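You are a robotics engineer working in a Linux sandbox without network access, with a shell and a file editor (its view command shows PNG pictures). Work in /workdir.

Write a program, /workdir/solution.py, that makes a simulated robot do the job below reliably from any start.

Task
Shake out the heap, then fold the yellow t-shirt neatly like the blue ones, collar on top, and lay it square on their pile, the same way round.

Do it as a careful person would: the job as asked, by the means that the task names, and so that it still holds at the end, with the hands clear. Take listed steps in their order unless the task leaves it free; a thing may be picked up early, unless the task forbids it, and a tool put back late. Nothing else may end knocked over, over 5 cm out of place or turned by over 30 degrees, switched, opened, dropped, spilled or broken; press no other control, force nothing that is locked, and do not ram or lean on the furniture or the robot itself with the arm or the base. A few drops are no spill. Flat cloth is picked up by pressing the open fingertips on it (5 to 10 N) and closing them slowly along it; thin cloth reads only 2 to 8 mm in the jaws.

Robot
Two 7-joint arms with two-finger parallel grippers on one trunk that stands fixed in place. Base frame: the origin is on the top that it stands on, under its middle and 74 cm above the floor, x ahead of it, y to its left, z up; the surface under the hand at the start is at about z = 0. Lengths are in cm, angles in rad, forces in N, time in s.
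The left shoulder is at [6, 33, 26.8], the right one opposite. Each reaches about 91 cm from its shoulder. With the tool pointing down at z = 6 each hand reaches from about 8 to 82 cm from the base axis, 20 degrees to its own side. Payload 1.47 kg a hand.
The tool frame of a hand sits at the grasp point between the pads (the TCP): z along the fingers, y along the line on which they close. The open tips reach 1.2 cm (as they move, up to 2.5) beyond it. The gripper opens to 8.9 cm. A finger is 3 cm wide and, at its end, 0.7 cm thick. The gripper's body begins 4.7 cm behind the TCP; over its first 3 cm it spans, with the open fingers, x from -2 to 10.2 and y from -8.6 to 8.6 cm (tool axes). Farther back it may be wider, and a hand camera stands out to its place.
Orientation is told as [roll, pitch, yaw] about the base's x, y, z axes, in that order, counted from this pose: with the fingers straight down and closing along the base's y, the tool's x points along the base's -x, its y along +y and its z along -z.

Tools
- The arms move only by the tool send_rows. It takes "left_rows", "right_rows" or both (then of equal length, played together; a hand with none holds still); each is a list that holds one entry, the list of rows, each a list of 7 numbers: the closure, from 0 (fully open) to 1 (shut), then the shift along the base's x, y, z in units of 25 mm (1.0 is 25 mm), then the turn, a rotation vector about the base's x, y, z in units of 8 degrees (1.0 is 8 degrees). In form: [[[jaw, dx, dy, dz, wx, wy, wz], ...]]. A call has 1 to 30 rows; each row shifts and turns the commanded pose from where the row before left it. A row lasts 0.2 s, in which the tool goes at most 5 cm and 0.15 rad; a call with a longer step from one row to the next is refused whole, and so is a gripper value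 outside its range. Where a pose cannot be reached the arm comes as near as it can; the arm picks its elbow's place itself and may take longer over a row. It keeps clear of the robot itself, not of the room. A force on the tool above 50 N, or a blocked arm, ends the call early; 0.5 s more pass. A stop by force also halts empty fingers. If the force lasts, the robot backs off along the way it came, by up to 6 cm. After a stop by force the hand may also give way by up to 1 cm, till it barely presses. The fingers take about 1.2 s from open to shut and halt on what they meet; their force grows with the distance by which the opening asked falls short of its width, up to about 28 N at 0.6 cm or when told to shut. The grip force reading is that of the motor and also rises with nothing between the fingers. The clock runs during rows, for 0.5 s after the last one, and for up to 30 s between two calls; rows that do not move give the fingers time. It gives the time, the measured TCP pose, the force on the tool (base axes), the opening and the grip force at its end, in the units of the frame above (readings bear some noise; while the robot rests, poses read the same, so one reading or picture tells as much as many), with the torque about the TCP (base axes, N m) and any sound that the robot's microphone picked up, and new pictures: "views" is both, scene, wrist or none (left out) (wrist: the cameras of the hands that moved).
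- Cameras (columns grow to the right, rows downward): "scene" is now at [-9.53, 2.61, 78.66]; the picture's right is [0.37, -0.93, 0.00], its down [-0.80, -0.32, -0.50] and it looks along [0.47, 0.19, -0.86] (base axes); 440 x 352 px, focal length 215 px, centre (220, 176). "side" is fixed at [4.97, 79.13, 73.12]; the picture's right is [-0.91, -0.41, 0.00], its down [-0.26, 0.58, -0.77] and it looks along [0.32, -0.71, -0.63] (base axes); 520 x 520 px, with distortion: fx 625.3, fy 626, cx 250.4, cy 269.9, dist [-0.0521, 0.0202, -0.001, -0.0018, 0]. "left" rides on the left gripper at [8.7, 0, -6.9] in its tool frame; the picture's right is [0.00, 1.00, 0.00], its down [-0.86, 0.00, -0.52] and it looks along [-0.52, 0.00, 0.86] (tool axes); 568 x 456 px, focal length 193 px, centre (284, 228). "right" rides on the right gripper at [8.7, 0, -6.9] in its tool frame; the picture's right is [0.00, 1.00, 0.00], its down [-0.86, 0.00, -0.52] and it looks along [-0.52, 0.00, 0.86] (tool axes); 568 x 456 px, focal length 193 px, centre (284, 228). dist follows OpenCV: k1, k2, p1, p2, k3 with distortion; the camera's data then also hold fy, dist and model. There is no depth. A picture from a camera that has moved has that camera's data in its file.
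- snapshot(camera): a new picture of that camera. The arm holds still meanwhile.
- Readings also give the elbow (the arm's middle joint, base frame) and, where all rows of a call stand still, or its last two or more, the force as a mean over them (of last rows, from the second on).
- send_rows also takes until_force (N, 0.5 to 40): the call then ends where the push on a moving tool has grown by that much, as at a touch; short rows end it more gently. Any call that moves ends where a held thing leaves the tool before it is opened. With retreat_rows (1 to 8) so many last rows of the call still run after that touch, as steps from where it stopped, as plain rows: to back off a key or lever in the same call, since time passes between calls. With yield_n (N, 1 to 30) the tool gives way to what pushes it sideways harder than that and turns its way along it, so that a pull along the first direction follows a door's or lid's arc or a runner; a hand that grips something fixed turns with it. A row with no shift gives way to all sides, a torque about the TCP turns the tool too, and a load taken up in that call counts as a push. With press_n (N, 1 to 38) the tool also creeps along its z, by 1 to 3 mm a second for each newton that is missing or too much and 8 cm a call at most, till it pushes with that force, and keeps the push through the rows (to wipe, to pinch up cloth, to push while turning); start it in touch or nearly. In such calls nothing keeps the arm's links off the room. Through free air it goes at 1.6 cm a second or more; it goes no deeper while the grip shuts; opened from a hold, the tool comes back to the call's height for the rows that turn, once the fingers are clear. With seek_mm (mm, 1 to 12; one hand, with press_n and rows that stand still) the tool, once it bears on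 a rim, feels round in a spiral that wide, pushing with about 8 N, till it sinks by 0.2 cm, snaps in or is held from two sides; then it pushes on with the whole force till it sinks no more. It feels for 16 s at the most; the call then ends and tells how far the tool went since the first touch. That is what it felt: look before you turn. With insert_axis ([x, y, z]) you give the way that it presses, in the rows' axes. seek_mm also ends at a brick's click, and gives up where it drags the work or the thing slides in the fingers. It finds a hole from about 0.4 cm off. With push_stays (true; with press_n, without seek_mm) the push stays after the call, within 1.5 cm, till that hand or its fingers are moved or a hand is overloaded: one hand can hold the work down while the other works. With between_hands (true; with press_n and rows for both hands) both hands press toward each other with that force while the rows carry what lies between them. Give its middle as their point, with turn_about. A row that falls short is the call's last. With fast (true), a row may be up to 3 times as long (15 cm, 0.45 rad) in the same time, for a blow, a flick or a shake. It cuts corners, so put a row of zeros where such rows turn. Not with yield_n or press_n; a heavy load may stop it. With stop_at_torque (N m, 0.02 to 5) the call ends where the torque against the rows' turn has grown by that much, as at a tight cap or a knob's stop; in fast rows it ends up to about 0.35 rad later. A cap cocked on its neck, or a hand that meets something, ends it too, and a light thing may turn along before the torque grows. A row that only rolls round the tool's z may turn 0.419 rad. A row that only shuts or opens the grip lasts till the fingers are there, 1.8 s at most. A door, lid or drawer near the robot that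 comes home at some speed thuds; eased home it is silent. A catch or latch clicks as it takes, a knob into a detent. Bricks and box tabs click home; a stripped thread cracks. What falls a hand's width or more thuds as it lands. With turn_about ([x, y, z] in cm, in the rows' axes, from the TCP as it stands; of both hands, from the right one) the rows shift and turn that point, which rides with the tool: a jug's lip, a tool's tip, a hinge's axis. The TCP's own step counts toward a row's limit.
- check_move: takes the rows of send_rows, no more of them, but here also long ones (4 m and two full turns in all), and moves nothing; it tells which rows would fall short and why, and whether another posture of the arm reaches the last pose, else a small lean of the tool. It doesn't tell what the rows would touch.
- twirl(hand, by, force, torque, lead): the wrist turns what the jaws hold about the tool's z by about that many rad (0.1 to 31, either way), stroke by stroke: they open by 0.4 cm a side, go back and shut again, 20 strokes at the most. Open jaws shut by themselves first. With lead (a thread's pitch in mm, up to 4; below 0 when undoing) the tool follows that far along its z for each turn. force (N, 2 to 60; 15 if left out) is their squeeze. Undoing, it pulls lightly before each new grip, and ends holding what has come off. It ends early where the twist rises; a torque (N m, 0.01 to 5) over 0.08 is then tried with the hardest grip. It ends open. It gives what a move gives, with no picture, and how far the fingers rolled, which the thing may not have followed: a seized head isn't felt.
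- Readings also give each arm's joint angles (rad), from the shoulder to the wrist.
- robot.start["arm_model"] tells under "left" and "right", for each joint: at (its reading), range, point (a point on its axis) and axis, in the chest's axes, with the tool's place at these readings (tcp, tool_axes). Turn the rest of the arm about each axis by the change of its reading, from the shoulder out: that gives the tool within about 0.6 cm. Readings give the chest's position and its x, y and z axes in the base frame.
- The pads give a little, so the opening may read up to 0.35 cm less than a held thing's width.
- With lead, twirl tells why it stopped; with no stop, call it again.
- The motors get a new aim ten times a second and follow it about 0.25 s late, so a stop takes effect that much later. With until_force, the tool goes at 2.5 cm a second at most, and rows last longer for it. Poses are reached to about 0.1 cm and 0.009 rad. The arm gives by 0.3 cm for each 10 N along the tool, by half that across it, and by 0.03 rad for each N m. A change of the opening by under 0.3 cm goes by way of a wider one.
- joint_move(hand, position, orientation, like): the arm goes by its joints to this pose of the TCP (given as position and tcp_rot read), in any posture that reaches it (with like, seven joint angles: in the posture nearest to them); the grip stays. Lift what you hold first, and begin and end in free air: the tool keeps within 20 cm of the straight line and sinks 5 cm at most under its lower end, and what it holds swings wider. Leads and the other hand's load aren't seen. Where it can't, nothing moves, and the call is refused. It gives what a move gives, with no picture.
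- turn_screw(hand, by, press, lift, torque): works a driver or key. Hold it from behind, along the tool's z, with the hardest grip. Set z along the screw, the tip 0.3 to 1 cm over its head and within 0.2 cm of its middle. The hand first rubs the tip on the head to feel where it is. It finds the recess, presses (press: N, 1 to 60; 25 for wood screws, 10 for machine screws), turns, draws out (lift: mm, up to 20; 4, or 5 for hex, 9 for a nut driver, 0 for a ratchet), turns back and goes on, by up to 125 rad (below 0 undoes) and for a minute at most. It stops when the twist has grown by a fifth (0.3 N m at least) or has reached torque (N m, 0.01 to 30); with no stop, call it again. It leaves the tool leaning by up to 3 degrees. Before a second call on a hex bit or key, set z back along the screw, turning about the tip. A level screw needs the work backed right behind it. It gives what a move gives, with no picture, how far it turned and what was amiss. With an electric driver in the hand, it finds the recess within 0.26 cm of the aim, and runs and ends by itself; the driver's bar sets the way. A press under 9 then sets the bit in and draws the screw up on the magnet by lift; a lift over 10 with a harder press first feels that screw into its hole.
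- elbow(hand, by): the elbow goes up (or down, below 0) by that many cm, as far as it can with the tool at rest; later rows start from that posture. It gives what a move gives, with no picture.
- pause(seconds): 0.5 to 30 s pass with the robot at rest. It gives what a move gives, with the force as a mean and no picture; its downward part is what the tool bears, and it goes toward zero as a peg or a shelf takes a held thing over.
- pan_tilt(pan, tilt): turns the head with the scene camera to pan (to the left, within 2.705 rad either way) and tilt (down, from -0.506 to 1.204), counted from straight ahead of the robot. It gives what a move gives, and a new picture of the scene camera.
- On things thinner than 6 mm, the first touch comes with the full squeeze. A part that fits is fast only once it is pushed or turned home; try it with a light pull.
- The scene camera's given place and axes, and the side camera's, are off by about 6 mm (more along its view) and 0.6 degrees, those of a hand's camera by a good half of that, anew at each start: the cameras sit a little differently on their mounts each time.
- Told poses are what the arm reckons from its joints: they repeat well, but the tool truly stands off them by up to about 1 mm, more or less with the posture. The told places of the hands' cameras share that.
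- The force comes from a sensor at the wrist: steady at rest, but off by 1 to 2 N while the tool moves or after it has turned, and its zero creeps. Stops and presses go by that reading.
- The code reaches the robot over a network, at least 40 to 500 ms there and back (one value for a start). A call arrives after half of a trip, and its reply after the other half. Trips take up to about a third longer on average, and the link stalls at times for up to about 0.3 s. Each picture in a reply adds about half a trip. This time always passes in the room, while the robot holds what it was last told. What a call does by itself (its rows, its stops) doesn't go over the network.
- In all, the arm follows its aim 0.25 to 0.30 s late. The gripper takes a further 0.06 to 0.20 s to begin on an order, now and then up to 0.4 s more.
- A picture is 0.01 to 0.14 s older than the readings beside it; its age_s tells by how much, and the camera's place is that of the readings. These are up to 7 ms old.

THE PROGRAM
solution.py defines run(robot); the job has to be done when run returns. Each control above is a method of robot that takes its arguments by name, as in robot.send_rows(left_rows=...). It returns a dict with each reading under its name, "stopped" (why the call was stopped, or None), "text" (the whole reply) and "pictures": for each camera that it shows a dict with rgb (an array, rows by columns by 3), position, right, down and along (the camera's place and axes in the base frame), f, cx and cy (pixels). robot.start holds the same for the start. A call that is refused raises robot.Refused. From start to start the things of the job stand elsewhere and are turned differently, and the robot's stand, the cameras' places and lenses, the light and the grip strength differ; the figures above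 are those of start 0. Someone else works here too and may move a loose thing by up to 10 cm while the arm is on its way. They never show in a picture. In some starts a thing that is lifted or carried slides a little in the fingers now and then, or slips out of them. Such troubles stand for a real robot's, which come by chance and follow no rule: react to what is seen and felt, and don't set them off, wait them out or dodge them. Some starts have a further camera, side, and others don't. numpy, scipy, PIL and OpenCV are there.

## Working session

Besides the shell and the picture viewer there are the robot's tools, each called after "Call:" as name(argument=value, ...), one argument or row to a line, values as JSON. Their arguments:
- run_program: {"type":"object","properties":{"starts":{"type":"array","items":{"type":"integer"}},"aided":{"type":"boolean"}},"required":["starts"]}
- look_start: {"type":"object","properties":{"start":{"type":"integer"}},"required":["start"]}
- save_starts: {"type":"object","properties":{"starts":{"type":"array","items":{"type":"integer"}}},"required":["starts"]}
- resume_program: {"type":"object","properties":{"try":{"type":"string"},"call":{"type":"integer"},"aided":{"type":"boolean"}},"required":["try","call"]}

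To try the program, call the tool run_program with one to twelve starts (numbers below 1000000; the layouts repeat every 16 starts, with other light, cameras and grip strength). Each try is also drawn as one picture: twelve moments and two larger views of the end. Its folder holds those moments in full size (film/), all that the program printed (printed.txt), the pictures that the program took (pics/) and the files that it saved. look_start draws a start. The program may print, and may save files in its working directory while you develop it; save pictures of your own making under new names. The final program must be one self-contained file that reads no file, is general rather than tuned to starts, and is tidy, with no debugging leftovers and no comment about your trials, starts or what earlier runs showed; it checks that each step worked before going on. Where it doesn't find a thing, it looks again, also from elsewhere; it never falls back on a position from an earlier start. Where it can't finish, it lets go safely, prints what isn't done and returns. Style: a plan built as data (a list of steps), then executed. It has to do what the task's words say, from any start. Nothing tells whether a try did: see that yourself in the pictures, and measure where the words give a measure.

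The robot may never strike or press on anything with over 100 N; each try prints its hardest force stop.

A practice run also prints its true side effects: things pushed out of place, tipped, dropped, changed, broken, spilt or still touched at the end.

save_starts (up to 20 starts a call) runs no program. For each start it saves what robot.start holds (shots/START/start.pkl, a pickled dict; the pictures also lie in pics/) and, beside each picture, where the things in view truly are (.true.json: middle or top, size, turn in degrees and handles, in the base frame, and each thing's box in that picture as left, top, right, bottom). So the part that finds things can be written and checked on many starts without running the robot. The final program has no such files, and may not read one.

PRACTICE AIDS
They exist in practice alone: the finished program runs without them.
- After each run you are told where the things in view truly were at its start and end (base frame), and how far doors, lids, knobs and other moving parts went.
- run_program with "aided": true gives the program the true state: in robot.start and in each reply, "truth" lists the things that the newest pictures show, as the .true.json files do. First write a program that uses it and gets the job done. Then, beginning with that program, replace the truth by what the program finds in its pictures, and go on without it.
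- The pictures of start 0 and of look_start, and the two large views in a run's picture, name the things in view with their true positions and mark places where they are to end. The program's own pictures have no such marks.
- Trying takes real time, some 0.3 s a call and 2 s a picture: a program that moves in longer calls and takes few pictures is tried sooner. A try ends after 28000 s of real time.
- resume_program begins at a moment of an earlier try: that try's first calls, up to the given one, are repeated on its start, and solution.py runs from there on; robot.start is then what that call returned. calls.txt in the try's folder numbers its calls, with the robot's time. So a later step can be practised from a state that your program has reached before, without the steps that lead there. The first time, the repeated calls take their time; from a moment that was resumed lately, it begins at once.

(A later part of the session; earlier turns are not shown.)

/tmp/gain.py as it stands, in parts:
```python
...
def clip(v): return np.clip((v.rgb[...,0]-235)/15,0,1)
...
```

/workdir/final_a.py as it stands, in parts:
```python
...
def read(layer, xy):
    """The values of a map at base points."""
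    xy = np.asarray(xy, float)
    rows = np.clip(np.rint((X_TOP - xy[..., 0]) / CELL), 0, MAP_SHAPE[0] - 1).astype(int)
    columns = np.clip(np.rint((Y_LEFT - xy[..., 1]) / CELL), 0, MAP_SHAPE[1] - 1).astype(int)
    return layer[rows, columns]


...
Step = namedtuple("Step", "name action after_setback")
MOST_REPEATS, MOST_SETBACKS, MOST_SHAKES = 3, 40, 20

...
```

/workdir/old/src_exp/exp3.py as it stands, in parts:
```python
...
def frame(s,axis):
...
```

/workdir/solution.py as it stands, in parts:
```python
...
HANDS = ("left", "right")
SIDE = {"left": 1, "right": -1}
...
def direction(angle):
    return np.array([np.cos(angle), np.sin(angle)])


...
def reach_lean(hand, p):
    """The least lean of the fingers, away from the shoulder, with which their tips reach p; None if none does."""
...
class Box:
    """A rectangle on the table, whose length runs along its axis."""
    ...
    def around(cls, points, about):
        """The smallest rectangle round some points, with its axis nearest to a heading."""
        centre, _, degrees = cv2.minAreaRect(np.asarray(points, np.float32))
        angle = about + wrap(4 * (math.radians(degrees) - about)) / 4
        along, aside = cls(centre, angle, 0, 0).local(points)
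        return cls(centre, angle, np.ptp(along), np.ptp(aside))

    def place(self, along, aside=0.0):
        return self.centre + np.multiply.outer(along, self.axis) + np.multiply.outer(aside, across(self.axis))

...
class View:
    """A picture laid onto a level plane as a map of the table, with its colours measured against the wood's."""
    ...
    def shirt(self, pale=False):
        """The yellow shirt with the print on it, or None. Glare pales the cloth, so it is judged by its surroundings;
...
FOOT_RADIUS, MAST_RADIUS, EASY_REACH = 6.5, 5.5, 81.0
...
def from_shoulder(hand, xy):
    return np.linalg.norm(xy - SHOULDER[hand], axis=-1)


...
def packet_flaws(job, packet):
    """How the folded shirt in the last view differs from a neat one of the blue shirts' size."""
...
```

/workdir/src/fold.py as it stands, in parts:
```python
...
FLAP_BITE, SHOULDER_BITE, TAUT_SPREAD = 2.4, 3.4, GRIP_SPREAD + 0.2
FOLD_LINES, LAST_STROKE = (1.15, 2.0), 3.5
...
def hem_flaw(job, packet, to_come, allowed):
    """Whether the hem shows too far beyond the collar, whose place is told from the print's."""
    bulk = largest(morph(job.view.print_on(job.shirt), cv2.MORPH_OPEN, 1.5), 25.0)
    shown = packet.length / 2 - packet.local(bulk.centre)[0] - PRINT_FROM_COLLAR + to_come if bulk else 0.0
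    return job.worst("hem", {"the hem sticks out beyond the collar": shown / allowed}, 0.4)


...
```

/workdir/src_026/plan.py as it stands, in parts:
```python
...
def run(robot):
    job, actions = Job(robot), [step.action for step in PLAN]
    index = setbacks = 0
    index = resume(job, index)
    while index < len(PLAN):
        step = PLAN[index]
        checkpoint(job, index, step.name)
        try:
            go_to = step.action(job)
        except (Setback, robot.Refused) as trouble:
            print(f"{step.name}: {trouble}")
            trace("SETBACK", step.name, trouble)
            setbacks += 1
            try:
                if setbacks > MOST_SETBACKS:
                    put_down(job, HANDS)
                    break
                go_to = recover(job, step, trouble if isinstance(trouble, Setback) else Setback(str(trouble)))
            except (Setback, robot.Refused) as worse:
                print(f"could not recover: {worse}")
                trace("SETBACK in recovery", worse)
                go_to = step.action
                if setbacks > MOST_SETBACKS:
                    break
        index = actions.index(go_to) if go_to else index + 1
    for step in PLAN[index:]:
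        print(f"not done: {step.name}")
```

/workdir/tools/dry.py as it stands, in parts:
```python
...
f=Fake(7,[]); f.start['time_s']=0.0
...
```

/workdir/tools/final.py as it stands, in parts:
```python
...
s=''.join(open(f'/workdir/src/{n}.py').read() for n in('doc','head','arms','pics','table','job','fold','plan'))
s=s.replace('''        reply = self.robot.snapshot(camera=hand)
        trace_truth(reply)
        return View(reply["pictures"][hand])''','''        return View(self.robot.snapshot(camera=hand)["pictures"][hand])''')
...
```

```bash
cd /workdir && sed -n 62,95p src/plan.py; sed -n '/^def pick_up/,/^def frame_of/p' solution.py; sed -n 1,60p tools/dry.py | cut -c1-220
```

```text
def run(robot):
    job, actions = Job(robot), [step.action for step in PLAN]
    index, repeats, counts = 0, 0, Counter()
    index = resume(job, index)
    while index < len(PLAN) and counts[Setback] <= MOST_SETBACKS and counts[shake_out] <= MOST_SHAKES:
        step = PLAN[index]
        counts[step.action] += 1
        checkpoint(job, index, step.name)
        try:
            go_to = step.action(job)
        except (Setback, ValueError, robot.Refused) as trouble:
            print(f"{step.name}: {trouble}")
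            trace("SETBACK", step.name, trouble)
            counts[Setback] += 1
            try:
                go_to = recover(job, step, way_on(step, trouble, repeats))
            except (Setback, robot.Refused) as worse:
                print(f"could not recover: {worse}")
                trace("SETBACK in recovery", worse)
                go_to = make_room if step.after_setback == ANEW else step.action
        repeats = repeats + 1 if go_to is step.action else 0
        index = actions.index(go_to) if go_to else index + 1
    if index < len(PLAN):
        give_up(job)
        print("not done: " + "; ".join(step.name for step in PLAN[index:]))
def pick_up(job):
    """One hand takes the loose end of the heap, or the corner that was chosen for it. With no loose end, it takes the
    top layer in the middle."""
    shirt, end = job.see_shirt(job.shirt.centre, 1.0), job.end_to_take
    tips, looseness, job.hang = shirt.outline, shirt.looseness(), job.table.length
    compact = end is None and looseness.max() < 2.8
    if compact:
        tips, looseness = shirt.points, -np.linalg.norm(shirt.points - shirt.centre, axis=1)
        job.by_corner, job.hang = False, 0.72 * job.table.length
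    easy = {h: (abs(from_shoulder(h, tips) - 49.0) < 29.0) & (from_shoulder(OTHER[h], tips) > 17.0) for h in HANDS}
    failures = sum(np.linalg.norm(tips - spot, axis=1) < 3.0 for spot in job.tried)
    barred = (read(job.table.room, tips) < 2.5) | ~(easy["left"] | easy["right"]) | (failures > 1)
    best = np.argmax((looseness if end is None else tips @ end) - 100.0 * barred)
    hand = "right" if easy["right"][best] else "left"
    job.holder, job.lays, job.refusals["flat"] = hand, 0, 0
    tip, out = tips[best], np.zeros(2) if compact else shirt.outward(tips[best])
    job.tried.append(tip)
    job.arms.travel({OTHER[hand]: job.parked(OTHER[hand], max(tip, hanging_place(job), key=lambda xy: -SIDE[hand] * xy[1]))})
    job.pinch({hand: job.grip(hand, tip - 2.0 * out, -out, heading(out) + math.pi / 2, strictness=0.5)})


def hanging_place(job):
    return np.array([job.table.wall - 36.0, min(job.table.right_rim + 26.0, 32.0)])


def shake_out(job):
    """The shirt is held up till it hangs free, and shaken."""
    hand, arms, spot = job.holder, job.arms, hanging_place(job)
    now = arms.pose[hand]
    yaws = [wound(hand, spot, heading(TRAIL) + turn) for turn in (0.0, math.pi)]
    yaw = min(yaws, key=lambda yaw: abs(yaw - now.yaw) + 10 * (abs(yaw - bearing(hand, spot)) > ROLL_RANGE))
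    lifted = now.but(p=at(between(OTHER[hand], now.p[:2], 22.0, math.inf), max(now.p[2] + 2.0, 12.0)))
    job.carry([{hand: lifted}, {hand: Pose(at(spot, job.table.length + 10.0), yaw, 1.0)}])
    job.shake([hand], [0.0, 0.0, -8.0])
    arms.raise_elbow(hand)
    job.tried = []


def trail(job, way, *stops, aside=(0.0, 0.0)):
    """Draws the hanging shirt along, through (distance, height) stops."""
    pose, origin = job.arms.pose[job.holder], hanging_place(job) + aside
    job.carry([{job.holder: pose.but(p=at(origin + along * way, z))} for along, z in stops], step=4.0)


def trail_out(job):
    """The right hand lowers the shirt by a corner, so that the opposite one lies out on the table. A corner in the left
    hand is first laid down for it; a shirt that hangs by no corner is laid down to be taken by its lowest one."""
    if job.by_corner and job.holder == "left":
        trail(job, -LEFT, (-36.0, job.hang + 6.0), (-30.0, job.hang - 1.0), (2.0, 9.0), (8.0, 2.5), aside=6.0 * AHEAD)
        job.end_to_take = -LEFT
    else:
        trail(job, TRAIL, (-2.0, job.hang + 6.0), (4.0, job.hang - 1.0), (27.0, job.hang - 25.0))
        if job.by_corner:
            return None
        job.end_to_take, job.by_corner = -TRAIL, True
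    job.put_down([job.holder])
    return pick_up


def see_lowest(job):
    """The corner at the end of the trailing shirt, or None if it is too near to the hand that holds the shirt."""
    for aside in (8.0, 2.0):
        view = job.look(hanging_place(job) + aside * LEFT, height=38.0, alone=True).at_height(1.0)
        if view.shirt():
            job.view, job.shirt = view, view.shirt()
            tip = job.shirt.extreme(-TRAIL)
            return tip if np.linalg.norm(tip - job.arms.pose["right"].p[:2]) > 23.0 else None
    raise Setback("the trailing shirt is not to be seen")


def take_lowest(job):
    """The left hand takes the corner that hung lowest."""
    arms, table, tip = job.arms, job.table, see_lowest(job)
    if tip is None:
        trail(job, TRAIL, (33.0, table.length - 37.0))
        tip = see_lowest(job)
    if tip is None:
        job.by_corner, job.hang = False, 0.65 * table.length
        raise Setback("the shirt hangs too short for both hands")
    out = unit(job.shirt.outward(tip) - TRAIL)
    later = [(at([table.wall - 44.0, table.lane + table.length / 2], 5.0), wrap(math.pi / 2 - heading(-TRAIL)))]
    spot = tip - 2.0 * job.shirt.outward(tip)
    job.pinch({"left": job.grip("left", spot, -out, heading(out) + math.pi / 2, later, strictness=0.5)})
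    high, line = arms.pose["right"].p, arms.pose["left"].p - arms.pose["right"].p
    level = high[:2] + unit(line[:2]) * (np.linalg.norm(line) - 1.0)
    job.carry([{"left": arms.pose["left"].but(p=at(between("left", level, 20.0, EASY_REACH - 3.0), high[2] - 2.0))}])


def lay_corner_to_corner(job):
    """Held by two opposite corners, the shirt lies down as a triangle, with its collar edge free."""
    end, job.lays = np.array([job.table.wall - 44.0, job.table.lane]), 0
    job.spread(end + 33.0 * direction(-0.12), end, 0.66 * job.table.length, 0.92 * job.table.length)
    job.let_go(HANDS)
    job.see_shirt(end + [14.0, 0.0])
    if hem_corners(job):
        job.lays += 1
        return lay_by_hem


def sleeve_tips(job):
    """The tips of the sleeves, by the hand that takes each. The collar is on the triangle's far side after the first
    lay, and toward the robot after any other."""
    shirt, body = job.shirt, job.table.body
    collar = Box([shirt.extreme(-AHEAD)[0] + 2.0, shirt.centre[1]], 0.0, 0.0, body)
    if job.lays <= 1:
        collar, misfit = shirt.collar(body)
        if misfit > 0.45 or collar.axis[0] > 0.3:
            raise start_anew(job, "the collar does not lie free", AHEAD)
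    along, aside = collar.local(shirt.outline)
    barred = (np.hypot(along, aside) > 0.88 * body) | (read(job.table.room, shirt.outline) < 2.2)
    tips = [shirt.outline[np.argmax(side * aside - 0.27 * along - 100.0 * barred)] for side in (1, -1)]
    right, left = sorted(tips, key=lambda tip: tip[1])
    if left[1] - right[1] < 10.0 or max(from_shoulder("left", left), from_shoulder("right", right)) > EASY_REACH + 2.0:
        raise start_anew(job, "the sleeves cannot both be taken", AHEAD)
    return {"left": left, "right": right}


def lay_by_sleeves(job):
    """Held by both sleeves and laid toward the robot, the shirt has its hem open on the far side."""
    if job.lays >= MOST_LAYS:
        raise start_anew(job, "the shirt will not lie open", NEAR_RIGHT)
    table = job.table
    job.see_shirt(job.shirt.centre)
    tips = sleeve_tips(job)
    y = min(table.lane, table.right_rim + 25.0)
    end = np.array([26.0, y])
    job.take_pair(tips, 2.2, end, math.pi / 2)
    job.spread(np.array([table.wall - 12.0, y]), end, table.length - 10.0, 0.85 * table.length)
    job.let_go(HANDS)


def hem_corners(job):
    """The two far corners, if the shirt ends there as squarely and as wide as its hem does."""
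    shirt, body = job.shirt, job.table.body
    tips = {h: shirt.extreme(direction(SIDE[h] * 0.7)) for h in HANDS}
    line = tips["left"] - tips["right"]
    hem = Box((tips["left"] + tips["right"]) / 2, heading(line) - math.pi / 2, body, np.linalg.norm(line))
    beyond = hem.local(MAP_XY)[0]
    cloth, square = shirt.mask & (beyond > -body / 2), hem.mask() & (beyond < 0.0)
    likeness = area(cloth & square) / area(cloth | square)
    fits = 0.75 * body < hem.width < 1.1 * body and likeness > 0.8 and abs(hem.angle) < 0.45
    return tips if fits and shirt.area > 0.75 * body ** 2 else None


def lay_by_hem(job):
    """Held by the hem and laid away from the robot, the shirt lies flat on its front."""
    site = job.table.site
    if job.lays > MOST_LAYS:
        raise start_anew(job, "the shirt will not lie smooth", NEAR_RIGHT)
    job.see_shirt([site.centre[0] - 2.0, job.shirt.centre[1]])
    tips = hem_corners(job)
    if job.shirt.area < 0.7 * job.table.body ** 2:
        raise start_anew(job, "the shirt lies bunched", AHEAD)
    if tips is None:
        raise Setback("the hem does not lie open", lay_by_sleeves)
    end = site.place(site.length / 2 - 2.0)
    job.take_pair(tips, 2.4, end, site.angle + math.pi / 2)
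    job.spread(site.place(1.5 - site.length / 2), end, site.length - 4.5, job.table.body)
    job.stroke_out({h: unit(SIDE[h] * across(site.axis) + 0.3 * site.axis) for h in HANDS}, 0.65)


def check_flat(job):
    """The shirt has to lie back up and smooth, collar toward the robot, with its sleeves, sides and corners out."""
    site = job.table.site
    shirt = job.see_shirt(site.centre)
    frame = frame_of(shirt, site.angle)
    job.frame, job.framed = frame, shirt
    if job.shows_front():
        raise start_anew(job, "the shirt lies with its front up", NEAR_LEFT)
    (along, aside), half, sides = frame.local(shirt.outline), frame.width / 2, (1, -1)
    corner = min((along + side * aside).max() for side in sides)
    stations = np.linspace(0.0, 0.43, 8) * frame.length
    waist = min(shirt.edge(frame, along=u, side=side, band=0.4) for u in stations for side in sides)
    sleeve = min((side * aside)[along < 0.0].max() for side in sides)
    lower_body = Box(frame.place(0.2 * frame.length - 1.0), frame.angle, 0.6 * frame.length - 2.0, site.width + 4.0)
    of_cloth = {"a corner of the hem is turned in": (frame.length / 2 + half - corner) / 1.85,
                "a side is drawn in": (half - waist) / 0.95,
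                "a sleeve is turned in": (half + 5.1 - sleeve) / 3.0,
                "the shirt lies narrow": (site.width - frame.width) / 2.5,
                "the shirt is creased": job.view.creases(shirt, lower_body.mask()) / 16.0}
    of_lay = {"the shirt lies short": (site.length - frame.length) / 2.2,
              "the shirt lies out of place": np.linalg.norm(frame.centre - site.centre) / 3.5,
              "the shirt lies turned": abs(frame.angle - site.angle) / 0.14}
    flaw = job.worst("flat", {**of_cloth, **of_lay}, 0.2)
    if flaw:
        raise Setback(flaw, lay_by_sleeves if max(of_cloth.values()) > 1.0 else lay_by_hem)


def frame_of(shirt, about):
"""Dry run on layout 7 with saved pictures chosen by the calling step."""
import sys,os,pickle,inspect,time
sys.path.insert(0,'/workdir/tools'); sys.path.insert(0,'/workdir')
from fake import Fake
os.makedirs('/tmp/fake',exist_ok=True); os.chdir('/tmp/fake'); os.system('rm -f *.pkl *.jpg')
import solution as S, numpy as np
def P(f):
    p=dict(pickle.load(open('/workdir/runs/'+f+'.pkl','rb'))[0])
    if f.startswith('018') or f.endswith('v05_hem'):
        c=np.array([44.0,2.0,0]); m=np.array([-1,-1,1])
        p['position']=c+m*(np.array(p['position'])-c)
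        for k in('right','down','along'): p[k]=m*np.array(p[k])
    return p
seq={'survey':['021_start7/v01_heap','021_start7/v04_near'],'pick_up':['021_start7/v01_heap'],'see_lowest':['008_start7/v02_line'],
 'lay_corner_to_corner':['008_start7/v03_diag'],'lay_by_sleeves':['008_start7/v03_diag'],'lay_by_hem':['008_start7/v04_flat'],'check_flat':['026_start7/v009_flat'],
 'fold_right_side':['026_start7/v009_flat','026_start7/v011_side'],'fold_left_side':['026_start7/v011_side','026_start7/v012_side','026_start7/v013_side'],'fold_across':['026_start7/v014_strip'],'check_packet':['026_star
 'load_pile':['026_start7/v015_packet'],'see_load':['026_start7/v020_load'],'see_pile':['021_start7/v03_pile']}
last=[None]
def picture(job,hand):
    names=[f.function for f in inspect.stack()]
    if 'still_there' in names: return S.View(last[0])
    for n in names:
        if n in seq:
            f=seq[n][0] if len(seq[n])==1 else seq[n].pop(0)
            last[0]=P(f); return S.View(last[0])
    raise Exception(names)
S.Job.picture=picture
S.hem_corners=lambda j:j.lays>1 and {h:j.shirt.extreme(S.direction(S.SIDE[h]*0.7)) for h in S.HANDS}
S.View.shows_whole=lambda v,s:True
S.Job.shows_front=lambda j:False
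_w=S.Job.worst; once=[1]
def worst(j,c,f,l):
    _w(j,c,f,l)
    if 'the shirt lies askew' in f and once: return once.pop() and 'test'
S.Job.worst=worst
S.View.far_edge=lambda v:74.7
def see_board(job,c,a): job.board=S.Box(c,a,job.board.length,job.board.width); job.top_shirt=S.Box(c,a,23.3,20.3)
S.see_board=see_board
f=Fake(7,[]); f.start['time_s']=0.0
for h in('left','right'): pass
_sr=f.send_rows
def send_rows(**k):
    r=_sr(**k)
    for h in('left','right'): r[h+'_contact_force']=[0,0,10.0 if r[h+'_position'][2]<2.6 else 0.0]
    return r
f.send_rows=send_rows
t=time.time(); S.run(f); print('cpu',time.time()-t)
os.system("grep -v '  #\\|   T ' log.txt | cut -c1-250| head -${N:-150}; grep '  #' log.txt | tail -1 | cut -c1-40")
```

```bash
cd /workdir && sed -n 5,24p src/dev.py | cut -c1-160 && python3 - <<'E'
p='src/plan.py'; s=open(p).read()
def sub(a,b):
    global s
    assert s.count(a)==1,(a,s.count(a)); s=s.replace(a,b)
sub('MOST_REPEATS, MOST_SETBACKS, MOST_SHAKES = 3, 40, 20','MOST_REPEATS, MOST_SETBACKS, PATIENCE_S = 3, 40, 1400.0')
sub('index, repeats, counts = 0, 0, Counter()','index = repeats = setbacks = 0')
sub(' and counts[Setback] <= MOST_SETBACKS and counts[shake_out] <= MOST_SHAKES:',' and setbacks <= MOST_SETBACKS:')
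sub('''        counts[step.action] += 1
''','''        if step.action in (make_room, shake_out) and job.arms.reply.get("time_s", 0.0) > PATIENCE_S:
            break
''')
sub('counts[Setback] += 1','setbacks += 1')
open(p,'w').write(s)
E
tools/dev.sh; N=400 timeout 400 python3 tools/dry.py | grep -E '^(STEP|SETBACK|FAIL|cpu|Trace)' | tail -32 | cut -c1-120; python3 tools/final.py; diff final_a.py solution.py
```

```text
def fmt(b): return f'<{b.centre[0]:.1f} {b.centre[1]:.1f} {math.degrees(b.angle):.1f}deg {b.length:.1f}x{b.width:.1f}>'
_f=lambda v:' '.join(f'{x:.1f}' for x in v)
LIMIT=3000
def trace_reply(r):
    _N[0]+=1
    if _time.time()-_T0>LIMIT: raise TimeoutError('dev limit')
    trace(f"  #{_N[0]} r{_time.time()-_T0:.0f} t{r['time_s']}",r['stopped'] or '',*[f"{h[0].upper()}[{_f(r[h+'_position'])}] F[{_f(r[h+'_contact_force'])}] o{r[
def trace_truth(r):
    _N[0]+=1; _TRUTH[0]=r.get('truth')
    for t in r.get('truth') or []:
        if t['name']=='yellow t-shirt': trace('       T',*['['+_f(c)+']' for c in t['own_corners']],'n['+_f(t['neck'])+']',t['lies_open'],t['top_z'])
        if t['name'] in('pile board','folded blue t-shirt'): trace('       B',t['name'][:4],_f(t['centre']),t['yaw']+90)
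def xy_to_cells(xy):
    xy=np.asarray(xy,float); return np.stack([(Y_LEFT-xy[...,1])/CELL,(X_TOP-xy[...,0])/CELL],-1)
def corners(b): return [b.place(i*b.length/2,j*b.width/2) for i,j in((1,1),(1,-1),(-1,-1),(-1,1))]
def keep(tag,view,marks=(),shape=None,lines=(),extra=None):
    _K[0]+=1
    im=np.clip(view.rgb[...,::-1],0,255).astype(np.uint8); im[~view.seen]//=3
    if extra is not None: im[extra]=(255,0,255)
    im=cv2.resize(im,None,fx=2,fy=2,interpolation=cv2.INTER_CUBIC)
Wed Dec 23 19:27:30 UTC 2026
STEP lay it flat by the hem @44 r1
STEP see that it lies flat @59 r1
STEP fold in the right side @61 r2
STEP fold in the left side @71 r2
STEP fold the collar end over @93 r2
STEP see that it is folded neatly @101 r2
STEP bring the pile up to it @103 r2
STEP lay it on the pile @112 r5
STEP see that it lies square on the pile @122 r5
SETBACK see that it lies square on the pile test
STEP have the pile out of the way @126 r5
STEP pick up the heap @148 r6
STEP shake it out @155 r6
STEP trail it on the table @157 r6
STEP pick up the heap @161 r6
STEP shake it out @168 r6
STEP trail it on the table @170 r6
STEP take its lowest corner @171 r6
STEP lay it out corner to corner @177 r7
STEP lay it out by the sleeves @186 r7
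STEP lay it flat by the hem @199 r7
STEP see that it lies flat @214 r7
STEP fold in the right side @216 r7
STEP fold in the left side @218 r7
STEP fold the collar end over @220 r8
STEP see that it is folded neatly @228 r8
STEP bring the pile up to it @230 r8
STEP lay it on the pile @239 r10
STEP see that it lies square on the pile @249 r10
STEP put the pile back @251 r10
STEP see that it still lies on the pile @258 r11
cpu 11.225635290145874
undefined set()
1594 lines; long: []
1188c1188,1190
< FLAP_BITE, SHOULDER_BITE, FOLD_LINE, TAUT_SPREAD = 2.4, 3.4, 1.15, GRIP_SPREAD + 0.2
---
> FLAP_BITE, SHOULDER_BITE, TAUT_SPREAD = 2.4, 3.4, GRIP_SPREAD + 0.2
> FOLD_LINES, LAST_STROKE = (1.15, 2.0), 3.5
> PRINT_FROM_COLLAR, ROLL_BACK = 15.4, 1.5
1278c1280,1281
<     """Both hands lay the collar end over onto the hem."""
---
>     """Both hands lay the collar end over onto the hem. As far as the wall leaves room it goes a little beyond,
>     because the upper half rolls back when the folded shirt is lifted."""
1288,1289c1291,1295
<     radii = {h: FOLD_LINE - frame.local(job.arms.pose[h].p[:2])[0] - 1.0 for h in HANDS}
<     job.carry([{h: Pose(at(frame.place(FOLD_LINE + share * radii[h], SIDE[h] * TAUT_SPREAD), rise * radii[h] + 2.2),
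---
>     reach = {h: -frame.local(job.arms.pose[h].p[:2])[0] - 1.0 for h in HANDS}
>     room = job.table.wall - 2.0 - max(frame.place(reach[h] + LAST_STROKE, SIDE[h] * TAUT_SPREAD)[0] for h in HANDS)
>     fold = np.clip(room / 2, *FOLD_LINES)
>     radii = {h: fold + reach[h] for h in HANDS}
>     job.carry([{h: Pose(at(frame.place(fold + share * radii[h], SIDE[h] * TAUT_SPREAD), rise * radii[h] + 2.2),
1291c1297
<     job.stroke_out(dict.fromkeys(HANDS, frame.axis), 1.2, 3.5)
---
>     job.stroke_out(dict.fromkeys(HANDS, frame.axis), 1.2, LAST_STROKE)
1316c1322
<             "the folded shirt is not square": (1.0 - shirt.area / packet.length / packet.width) / 0.105,
---
>             "the folded shirt is not square": (1.0 - shirt.area / packet.length / packet.width) / 0.11,
1320a1327,1333
> def hem_flaw(job, packet, to_come, allowed):
>     """Whether the hem shows too far beyond the collar, whose place is told from the print's."""
>     bulk = largest(morph(job.view.print_on(job.shirt), cv2.MORPH_OPEN, 1.5), 25.0)
>     shown = packet.length / 2 - packet.local(bulk.centre)[0] - PRINT_FROM_COLLAR + to_come if bulk else 0.0
>     return job.worst("hem", {"the hem sticks out beyond the collar": shown / allowed}, 0.4)
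> 
> 
1324c1337
<     flaw = job.worst("packet", packet_flaws(job, job.packet), 0.1)
---
>     flaw = job.worst("packet", packet_flaws(job, job.packet), 0.1) or hem_flaw(job, job.packet, ROLL_BACK, 2.1)
1432c1445
<                                 "the shirt lies askew": abs(load.angle) / 0.13}, 0.1)
---
>                                 "the shirt lies askew": abs(load.angle) / 0.13}, 0.1) or hem_flaw(job, job.load, 0.0, 3.0)
1501c1514
< MOST_REPEATS, MOST_SETBACKS, MOST_SHAKES = 3, 40, 20
---
> MOST_REPEATS, MOST_SETBACKS, PATIENCE_S = 3, 40, 1400.0
1562,1563c1575,1576
<     index, repeats, counts = 0, 0, Counter()
<     while index < len(PLAN) and counts[Setback] <= MOST_SETBACKS and counts[shake_out] <= MOST_SHAKES:
---
>     index = repeats = setbacks = 0
>     while index < len(PLAN) and setbacks <= MOST_SETBACKS:
1565c1578,1579
<         counts[step.action] += 1
---
>         if step.action in (make_room, shake_out) and job.arms.reply.get("time_s", 0.0) > PATIENCE_S:
>             break
1570c1584
<             counts[Setback] += 1
---
>             setbacks += 1
```

```bash
cd /workdir && cat > /tmp/hemtest.py <<'E'
import sys, glob, json, math, numpy as np, cv2, types
sys.path.insert(0,'/workdir')
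from PIL import Image
import solution as S
def load(f):
    c=json.load(open(f[:-4]+'.json')); c['rgb']=np.array(Image.open(f).convert('RGB')); return c
items={97:(189,221),98:(162,195),99:(180,213),100:(145,180),101:(175,209),102:(147,191),103:(146,180),104:(124,164),105:(183,215),106:(144,178),107:(511,547),108:(129,168)}
for s,(a,b) in items.items():
    out=[]
    for n,z,to in ((a,S.FOLDED_HEIGHT,S.ROLL_BACK),(b,S.PILE_TOP+S.FOLDED_HEIGHT,0.0)):
        v=S.View(load(f'runs/042_start{s}/pics/{n:03d}_left.png'),z); sh=v.shirt(pale=z>3)
        job=types.SimpleNamespace(view=v,shirt=sh,worst=lambda c,f,l:round(list(f.values())[0],2),table=types.SimpleNamespace(folded=S.Box((0,0),0,23.6,20.8)))
        P=S.Box.around(sh.outline,0.0)
        out.append((S.hem_flaw(job,P,to,1.0),[round(x,2) for x in S.packet_flaws(job,P).values()]))
    print(s,*out)
E
timeout 200 python3 /tmp/hemtest.py | sed 's/np.float64//g'
```

```text
97 ((2.16), [(0.47), (0.37), (0.24), (0.62), (0.29), 0.6]) ((2.28), [(0.32), (0.81), (0.47), (0.49), (0.33), 0.13])
98 ((2.24), [(0.16), (0.04), (0.49), (0.41), (0.87), 0.3]) ((2.35), [(0.56), (0.52), (1.0), (0.59), (0.6), 0.45])
99 ((1.21), [(0.27), (0.14), (0.25), (0.4), (0.38), 0.06]) ((1.11), [(0.17), (0.22), (0.18), (0.31), (0.49), 0.17])
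100 ((-0.74), [(0.28), (0.84), (0.24), (0.45), (0.34), 0.13]) ((-0.27), [(0.19), (0.12), (0.01), (0.43), (0.36), 0.02])
101 ((4.26), [(0.39), (0.64), (0.41), (0.6), (0.11), 0.35]) ((4.22), [(0.29), (0.89), (0.66), (0.68), (0.11), 1.11])
102 ((1.55), [(0.42), (0.02), (0.47), (0.64), (0.54), 0.74]) ((1.42), [(0.21), (0.0), (0.42), (0.58), (0.54), 0.9])
103 ((1.21), [(0.33), (0.1), (0.99), (0.63), (0.36), 0.23]) ((1.46), [(0.27), (0.44), (0.95), (0.57), (0.49), 0.25])
104 ((0.69), [(0.25), (0.07), (0.29), (0.52), (0.25), 0.09]) ((0.94), [(0.16), (0.09), (0.12), (0.47), (0.35), 0.19])
105 ((0.56), [(0.26), (0.28), (0.01), (0.51), (0.73), 0.03]) ((0.43), [(0.3), (0.08), (0.46), (0.59), (0.59), 0.29])
106 ((1.53), [(0.26), (0.05), (0.37), (0.49), (0.25), 0.57]) ((1.09), [(0.17), (0.36), (0.41), (0.33), (0.3), 0.45])
107 ((2.06), [(0.23), (0.28), (0.63), (0.64), (0.85), 0.46]) ((2.75), [(0.83), (1.05), (0.95), (0.82), (1.06), 0.63])
108 ((2.01), [(0.48), (0.03), (0.99), (0.79), (0.41), 0.3]) ((2.25), [(0.2), (0.59), (1.35), (0.66), (0.25), 0.34])
```

```bash
cd /workdir && sed -i 's/hem_flaw(job, job.packet, ROLL_BACK, 2.1)/hem_flaw(job, job.packet, ROLL_BACK, 1.8)/; s/hem_flaw(job, job.load, 0.0, 3.0)/hem_flaw(job, job.load, 0.0, 2.8)/' src/fold.py && python3 tools/final.py && python3 - <<'E'
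import solution as S, numpy as np, inspect
print(inspect.getsource(S.reach_lean)); print(S.KNUCKLE_HEIGHT)
for z in (1.2,2.2,10.2):
    print(z,[(d,None if S.reach_lean('right',np.array([6+d*.75,-33+d*.661,z])) is None else round(S.reach_lean('right',np.array([6+d*.75,-33+d*.661,z])),2)) for d in range(81,94)])
E
grep -c "trace\|checkpoint" solution.py; cp solution.py final_b.py
```

```text
undefined set()
1594 lines; long: []
def reach_lean(hand, p):
    """The least lean of the fingers, away from the shoulder, with which their tips reach p; None if none does."""
    out = np.linalg.norm(p[:2] - SHOULDER[hand]) - TIP_TO_WRIST * np.sin(LEANS) - WRIST_OFFSET * np.cos(LEANS)
    up = p[2] - SHOULDER_Z + TIP_TO_WRIST * np.cos(LEANS) - WRIST_OFFSET * np.sin(LEANS)
    span = np.hypot(out, up)
    fits = (span < WRIST_RANGE[1]) & (span > WRIST_RANGE[0]) & (out > 11.0)
    return float(LEANS[np.argmax(fits)]) if fits.any() else None

7.5
1.2 [(81, 0.48), (82, 0.53), (83, 0.59), (84, 0.66), (85, 0.74), (86, 0.85), (87, None), (88, None), (89, None), (90, None), (91, None), (92, None), (93, None)]
2.2 [(81, 0.47), (82, 0.53), (83, 0.59), (84, 0.65), (85, 0.73), (86, 0.82), (87, None), (88, None), (89, None), (90, None), (91, None), (92, None), (93, None)]
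10.2 [(81, 0.48), (82, 0.52), (83, 0.57), (84, 0.62), (85, 0.68), (86, 0.75), (87, 0.83), (88, 0.93), (89, None), (90, None), (91, None), (92, None), (93, None)]
0
```

```bash
cd /workdir && python3 - <<'E'
p='src/fold.py'; s=open(p).read()
a='''    room = job.table.wall - 2.0 - max(frame.place(reach[h] + LAST_STROKE, SIDE[h] * TAUT_SPREAD)[0] for h in HANDS)
'''
b='''    ends = {h: frame.place(reach[h] + LAST_STROKE, SIDE[h] * TAUT_SPREAD) for h in HANDS}
    room = min(min(job.table.wall - 2.0 - end[0], EASY_REACH + 5.0 - from_shoulder(h, end)) for h, end in ends.items())
'''
assert s.count(a)==1; s=s.replace(a,b)
a='As far as the wall leaves room it goes a little beyond,\n    because the upper half'
b='As far as wall and reach allow it goes a little beyond,\n    because the upper half'
assert s.count(a)==1; s=s.replace(a,b)
open(p,'w').write(s)
E
tools/dev.sh; N=400 timeout 400 python3 tools/dry.py | grep -E '^(SETBACK|FAIL|cpu|Trace)' | cut -c1-120; python3 tools/final.py; cp solution.py final_b.py; python3 - <<'E'
import solution as S, numpy as np, math
for name,hem,ang,wall in (('97',(66.2,8.1),-3.5,69.5),('98',(63.6,1.9),-9,68.5),('99',(69.1,9.3),1,73.75),('103',(67.4,2.9),-6,74.75),('104',(68.7,29),-9.5,74),('108',(68.8,27.6),-11,74.25),('far',(69.8,31),-8,74.5)):
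    a=math.radians(ang); f=S.Box(np.array(hem)-24.25*S.direction(a),a,48.5,35); reach=18.75
    ends={h:f.place(reach+3.5,S.SIDE[h]*S.TAUT_SPREAD) for h in S.HANDS}
    room=min(min(wall-2-e[0],86-S.from_shoulder(h,e)) for h,e in ends.items()); F=np.clip(room/2,1.15,2.0)
    e={h:f.place(2*F+reach+4,S.SIDE[h]*S.TAUT_SPREAD) for h in S.HANDS}
    print(name,round(F,2),'wall gap',round(wall-max(v[0] for v in e.values()),1),'reach',round(S.from_shoulder('right',e['right']),1))
E
sed -n '/^def fold_across/,/^def see_packet/p' solution.py; grep -c "trace\|checkpoint" solution.py
```

```text
SETBACK see that it lies square on the pile test
cpu 12.166829347610474
undefined set()
1595 lines; long: []
97 1.4 wall gap 1.5 reach 69.3
98 1.8 wall gap 1.6 reach 64.1
99 2.0 wall gap 2.0 reach 74.1
103 2.0 wall gap 4.0 reach 68.8
104 1.96 wall gap 1.6 reach 83.2
108 1.92 wall gap 1.6 reach 82.2
far 1.66 wall gap 1.8 reach 85.1
def fold_across(job):
    """Both hands lay the collar end over onto the hem. As far as wall and reach allow it goes a little beyond,
    because the upper half rolls back when the folded shirt is lifted."""
    see_frame(job)
    frame, strip = job.frame, Box.around(job.shirt.outline, job.frame.angle)
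    flaw = job.worst("side", {"the strip is not drawn out": (frame.length - strip.length) / 2.0,
                              "the strip is not straight": (1.0 - job.shirt.area / strip.length / strip.width) / 0.12}, 0.12)
    if flaw:
        raise start_anew(job, flaw)
    grips = end_grips(job, frame, SHOULDER_BITE,
                      lambda h: [(at(frame.place(frame.length / 2 - 5.0, SIDE[h] * GRIP_SPREAD), 2.0), 0.0)])
    job.pinch(grips)
    reach = {h: -frame.local(job.arms.pose[h].p[:2])[0] - 1.0 for h in HANDS}
    ends = {h: frame.place(reach[h] + LAST_STROKE, SIDE[h] * TAUT_SPREAD) for h in HANDS}
    room = min(min(job.table.wall - 2.0 - end[0], EASY_REACH + 5.0 - from_shoulder(h, end)) for h, end in ends.items())
    fold = np.clip(room / 2, *FOLD_LINES)
    radii = {h: fold + reach[h] for h in HANDS}
    job.carry([{h: Pose(at(frame.place(fold + share * radii[h], SIDE[h] * TAUT_SPREAD), rise * radii[h] + 2.2),
                        grips[h].yaw, 1.0) for h in HANDS} for share, rise in OVER_THE_HEM], step=3.0)
    job.stroke_out(dict.fromkeys(HANDS, frame.axis), 1.2, LAST_STROKE)
    job.packet = Box(frame.place(frame.length / 4), frame.angle, frame.length / 2, job.table.folded.width)


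def see_packet(job):
0
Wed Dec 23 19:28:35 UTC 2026
```

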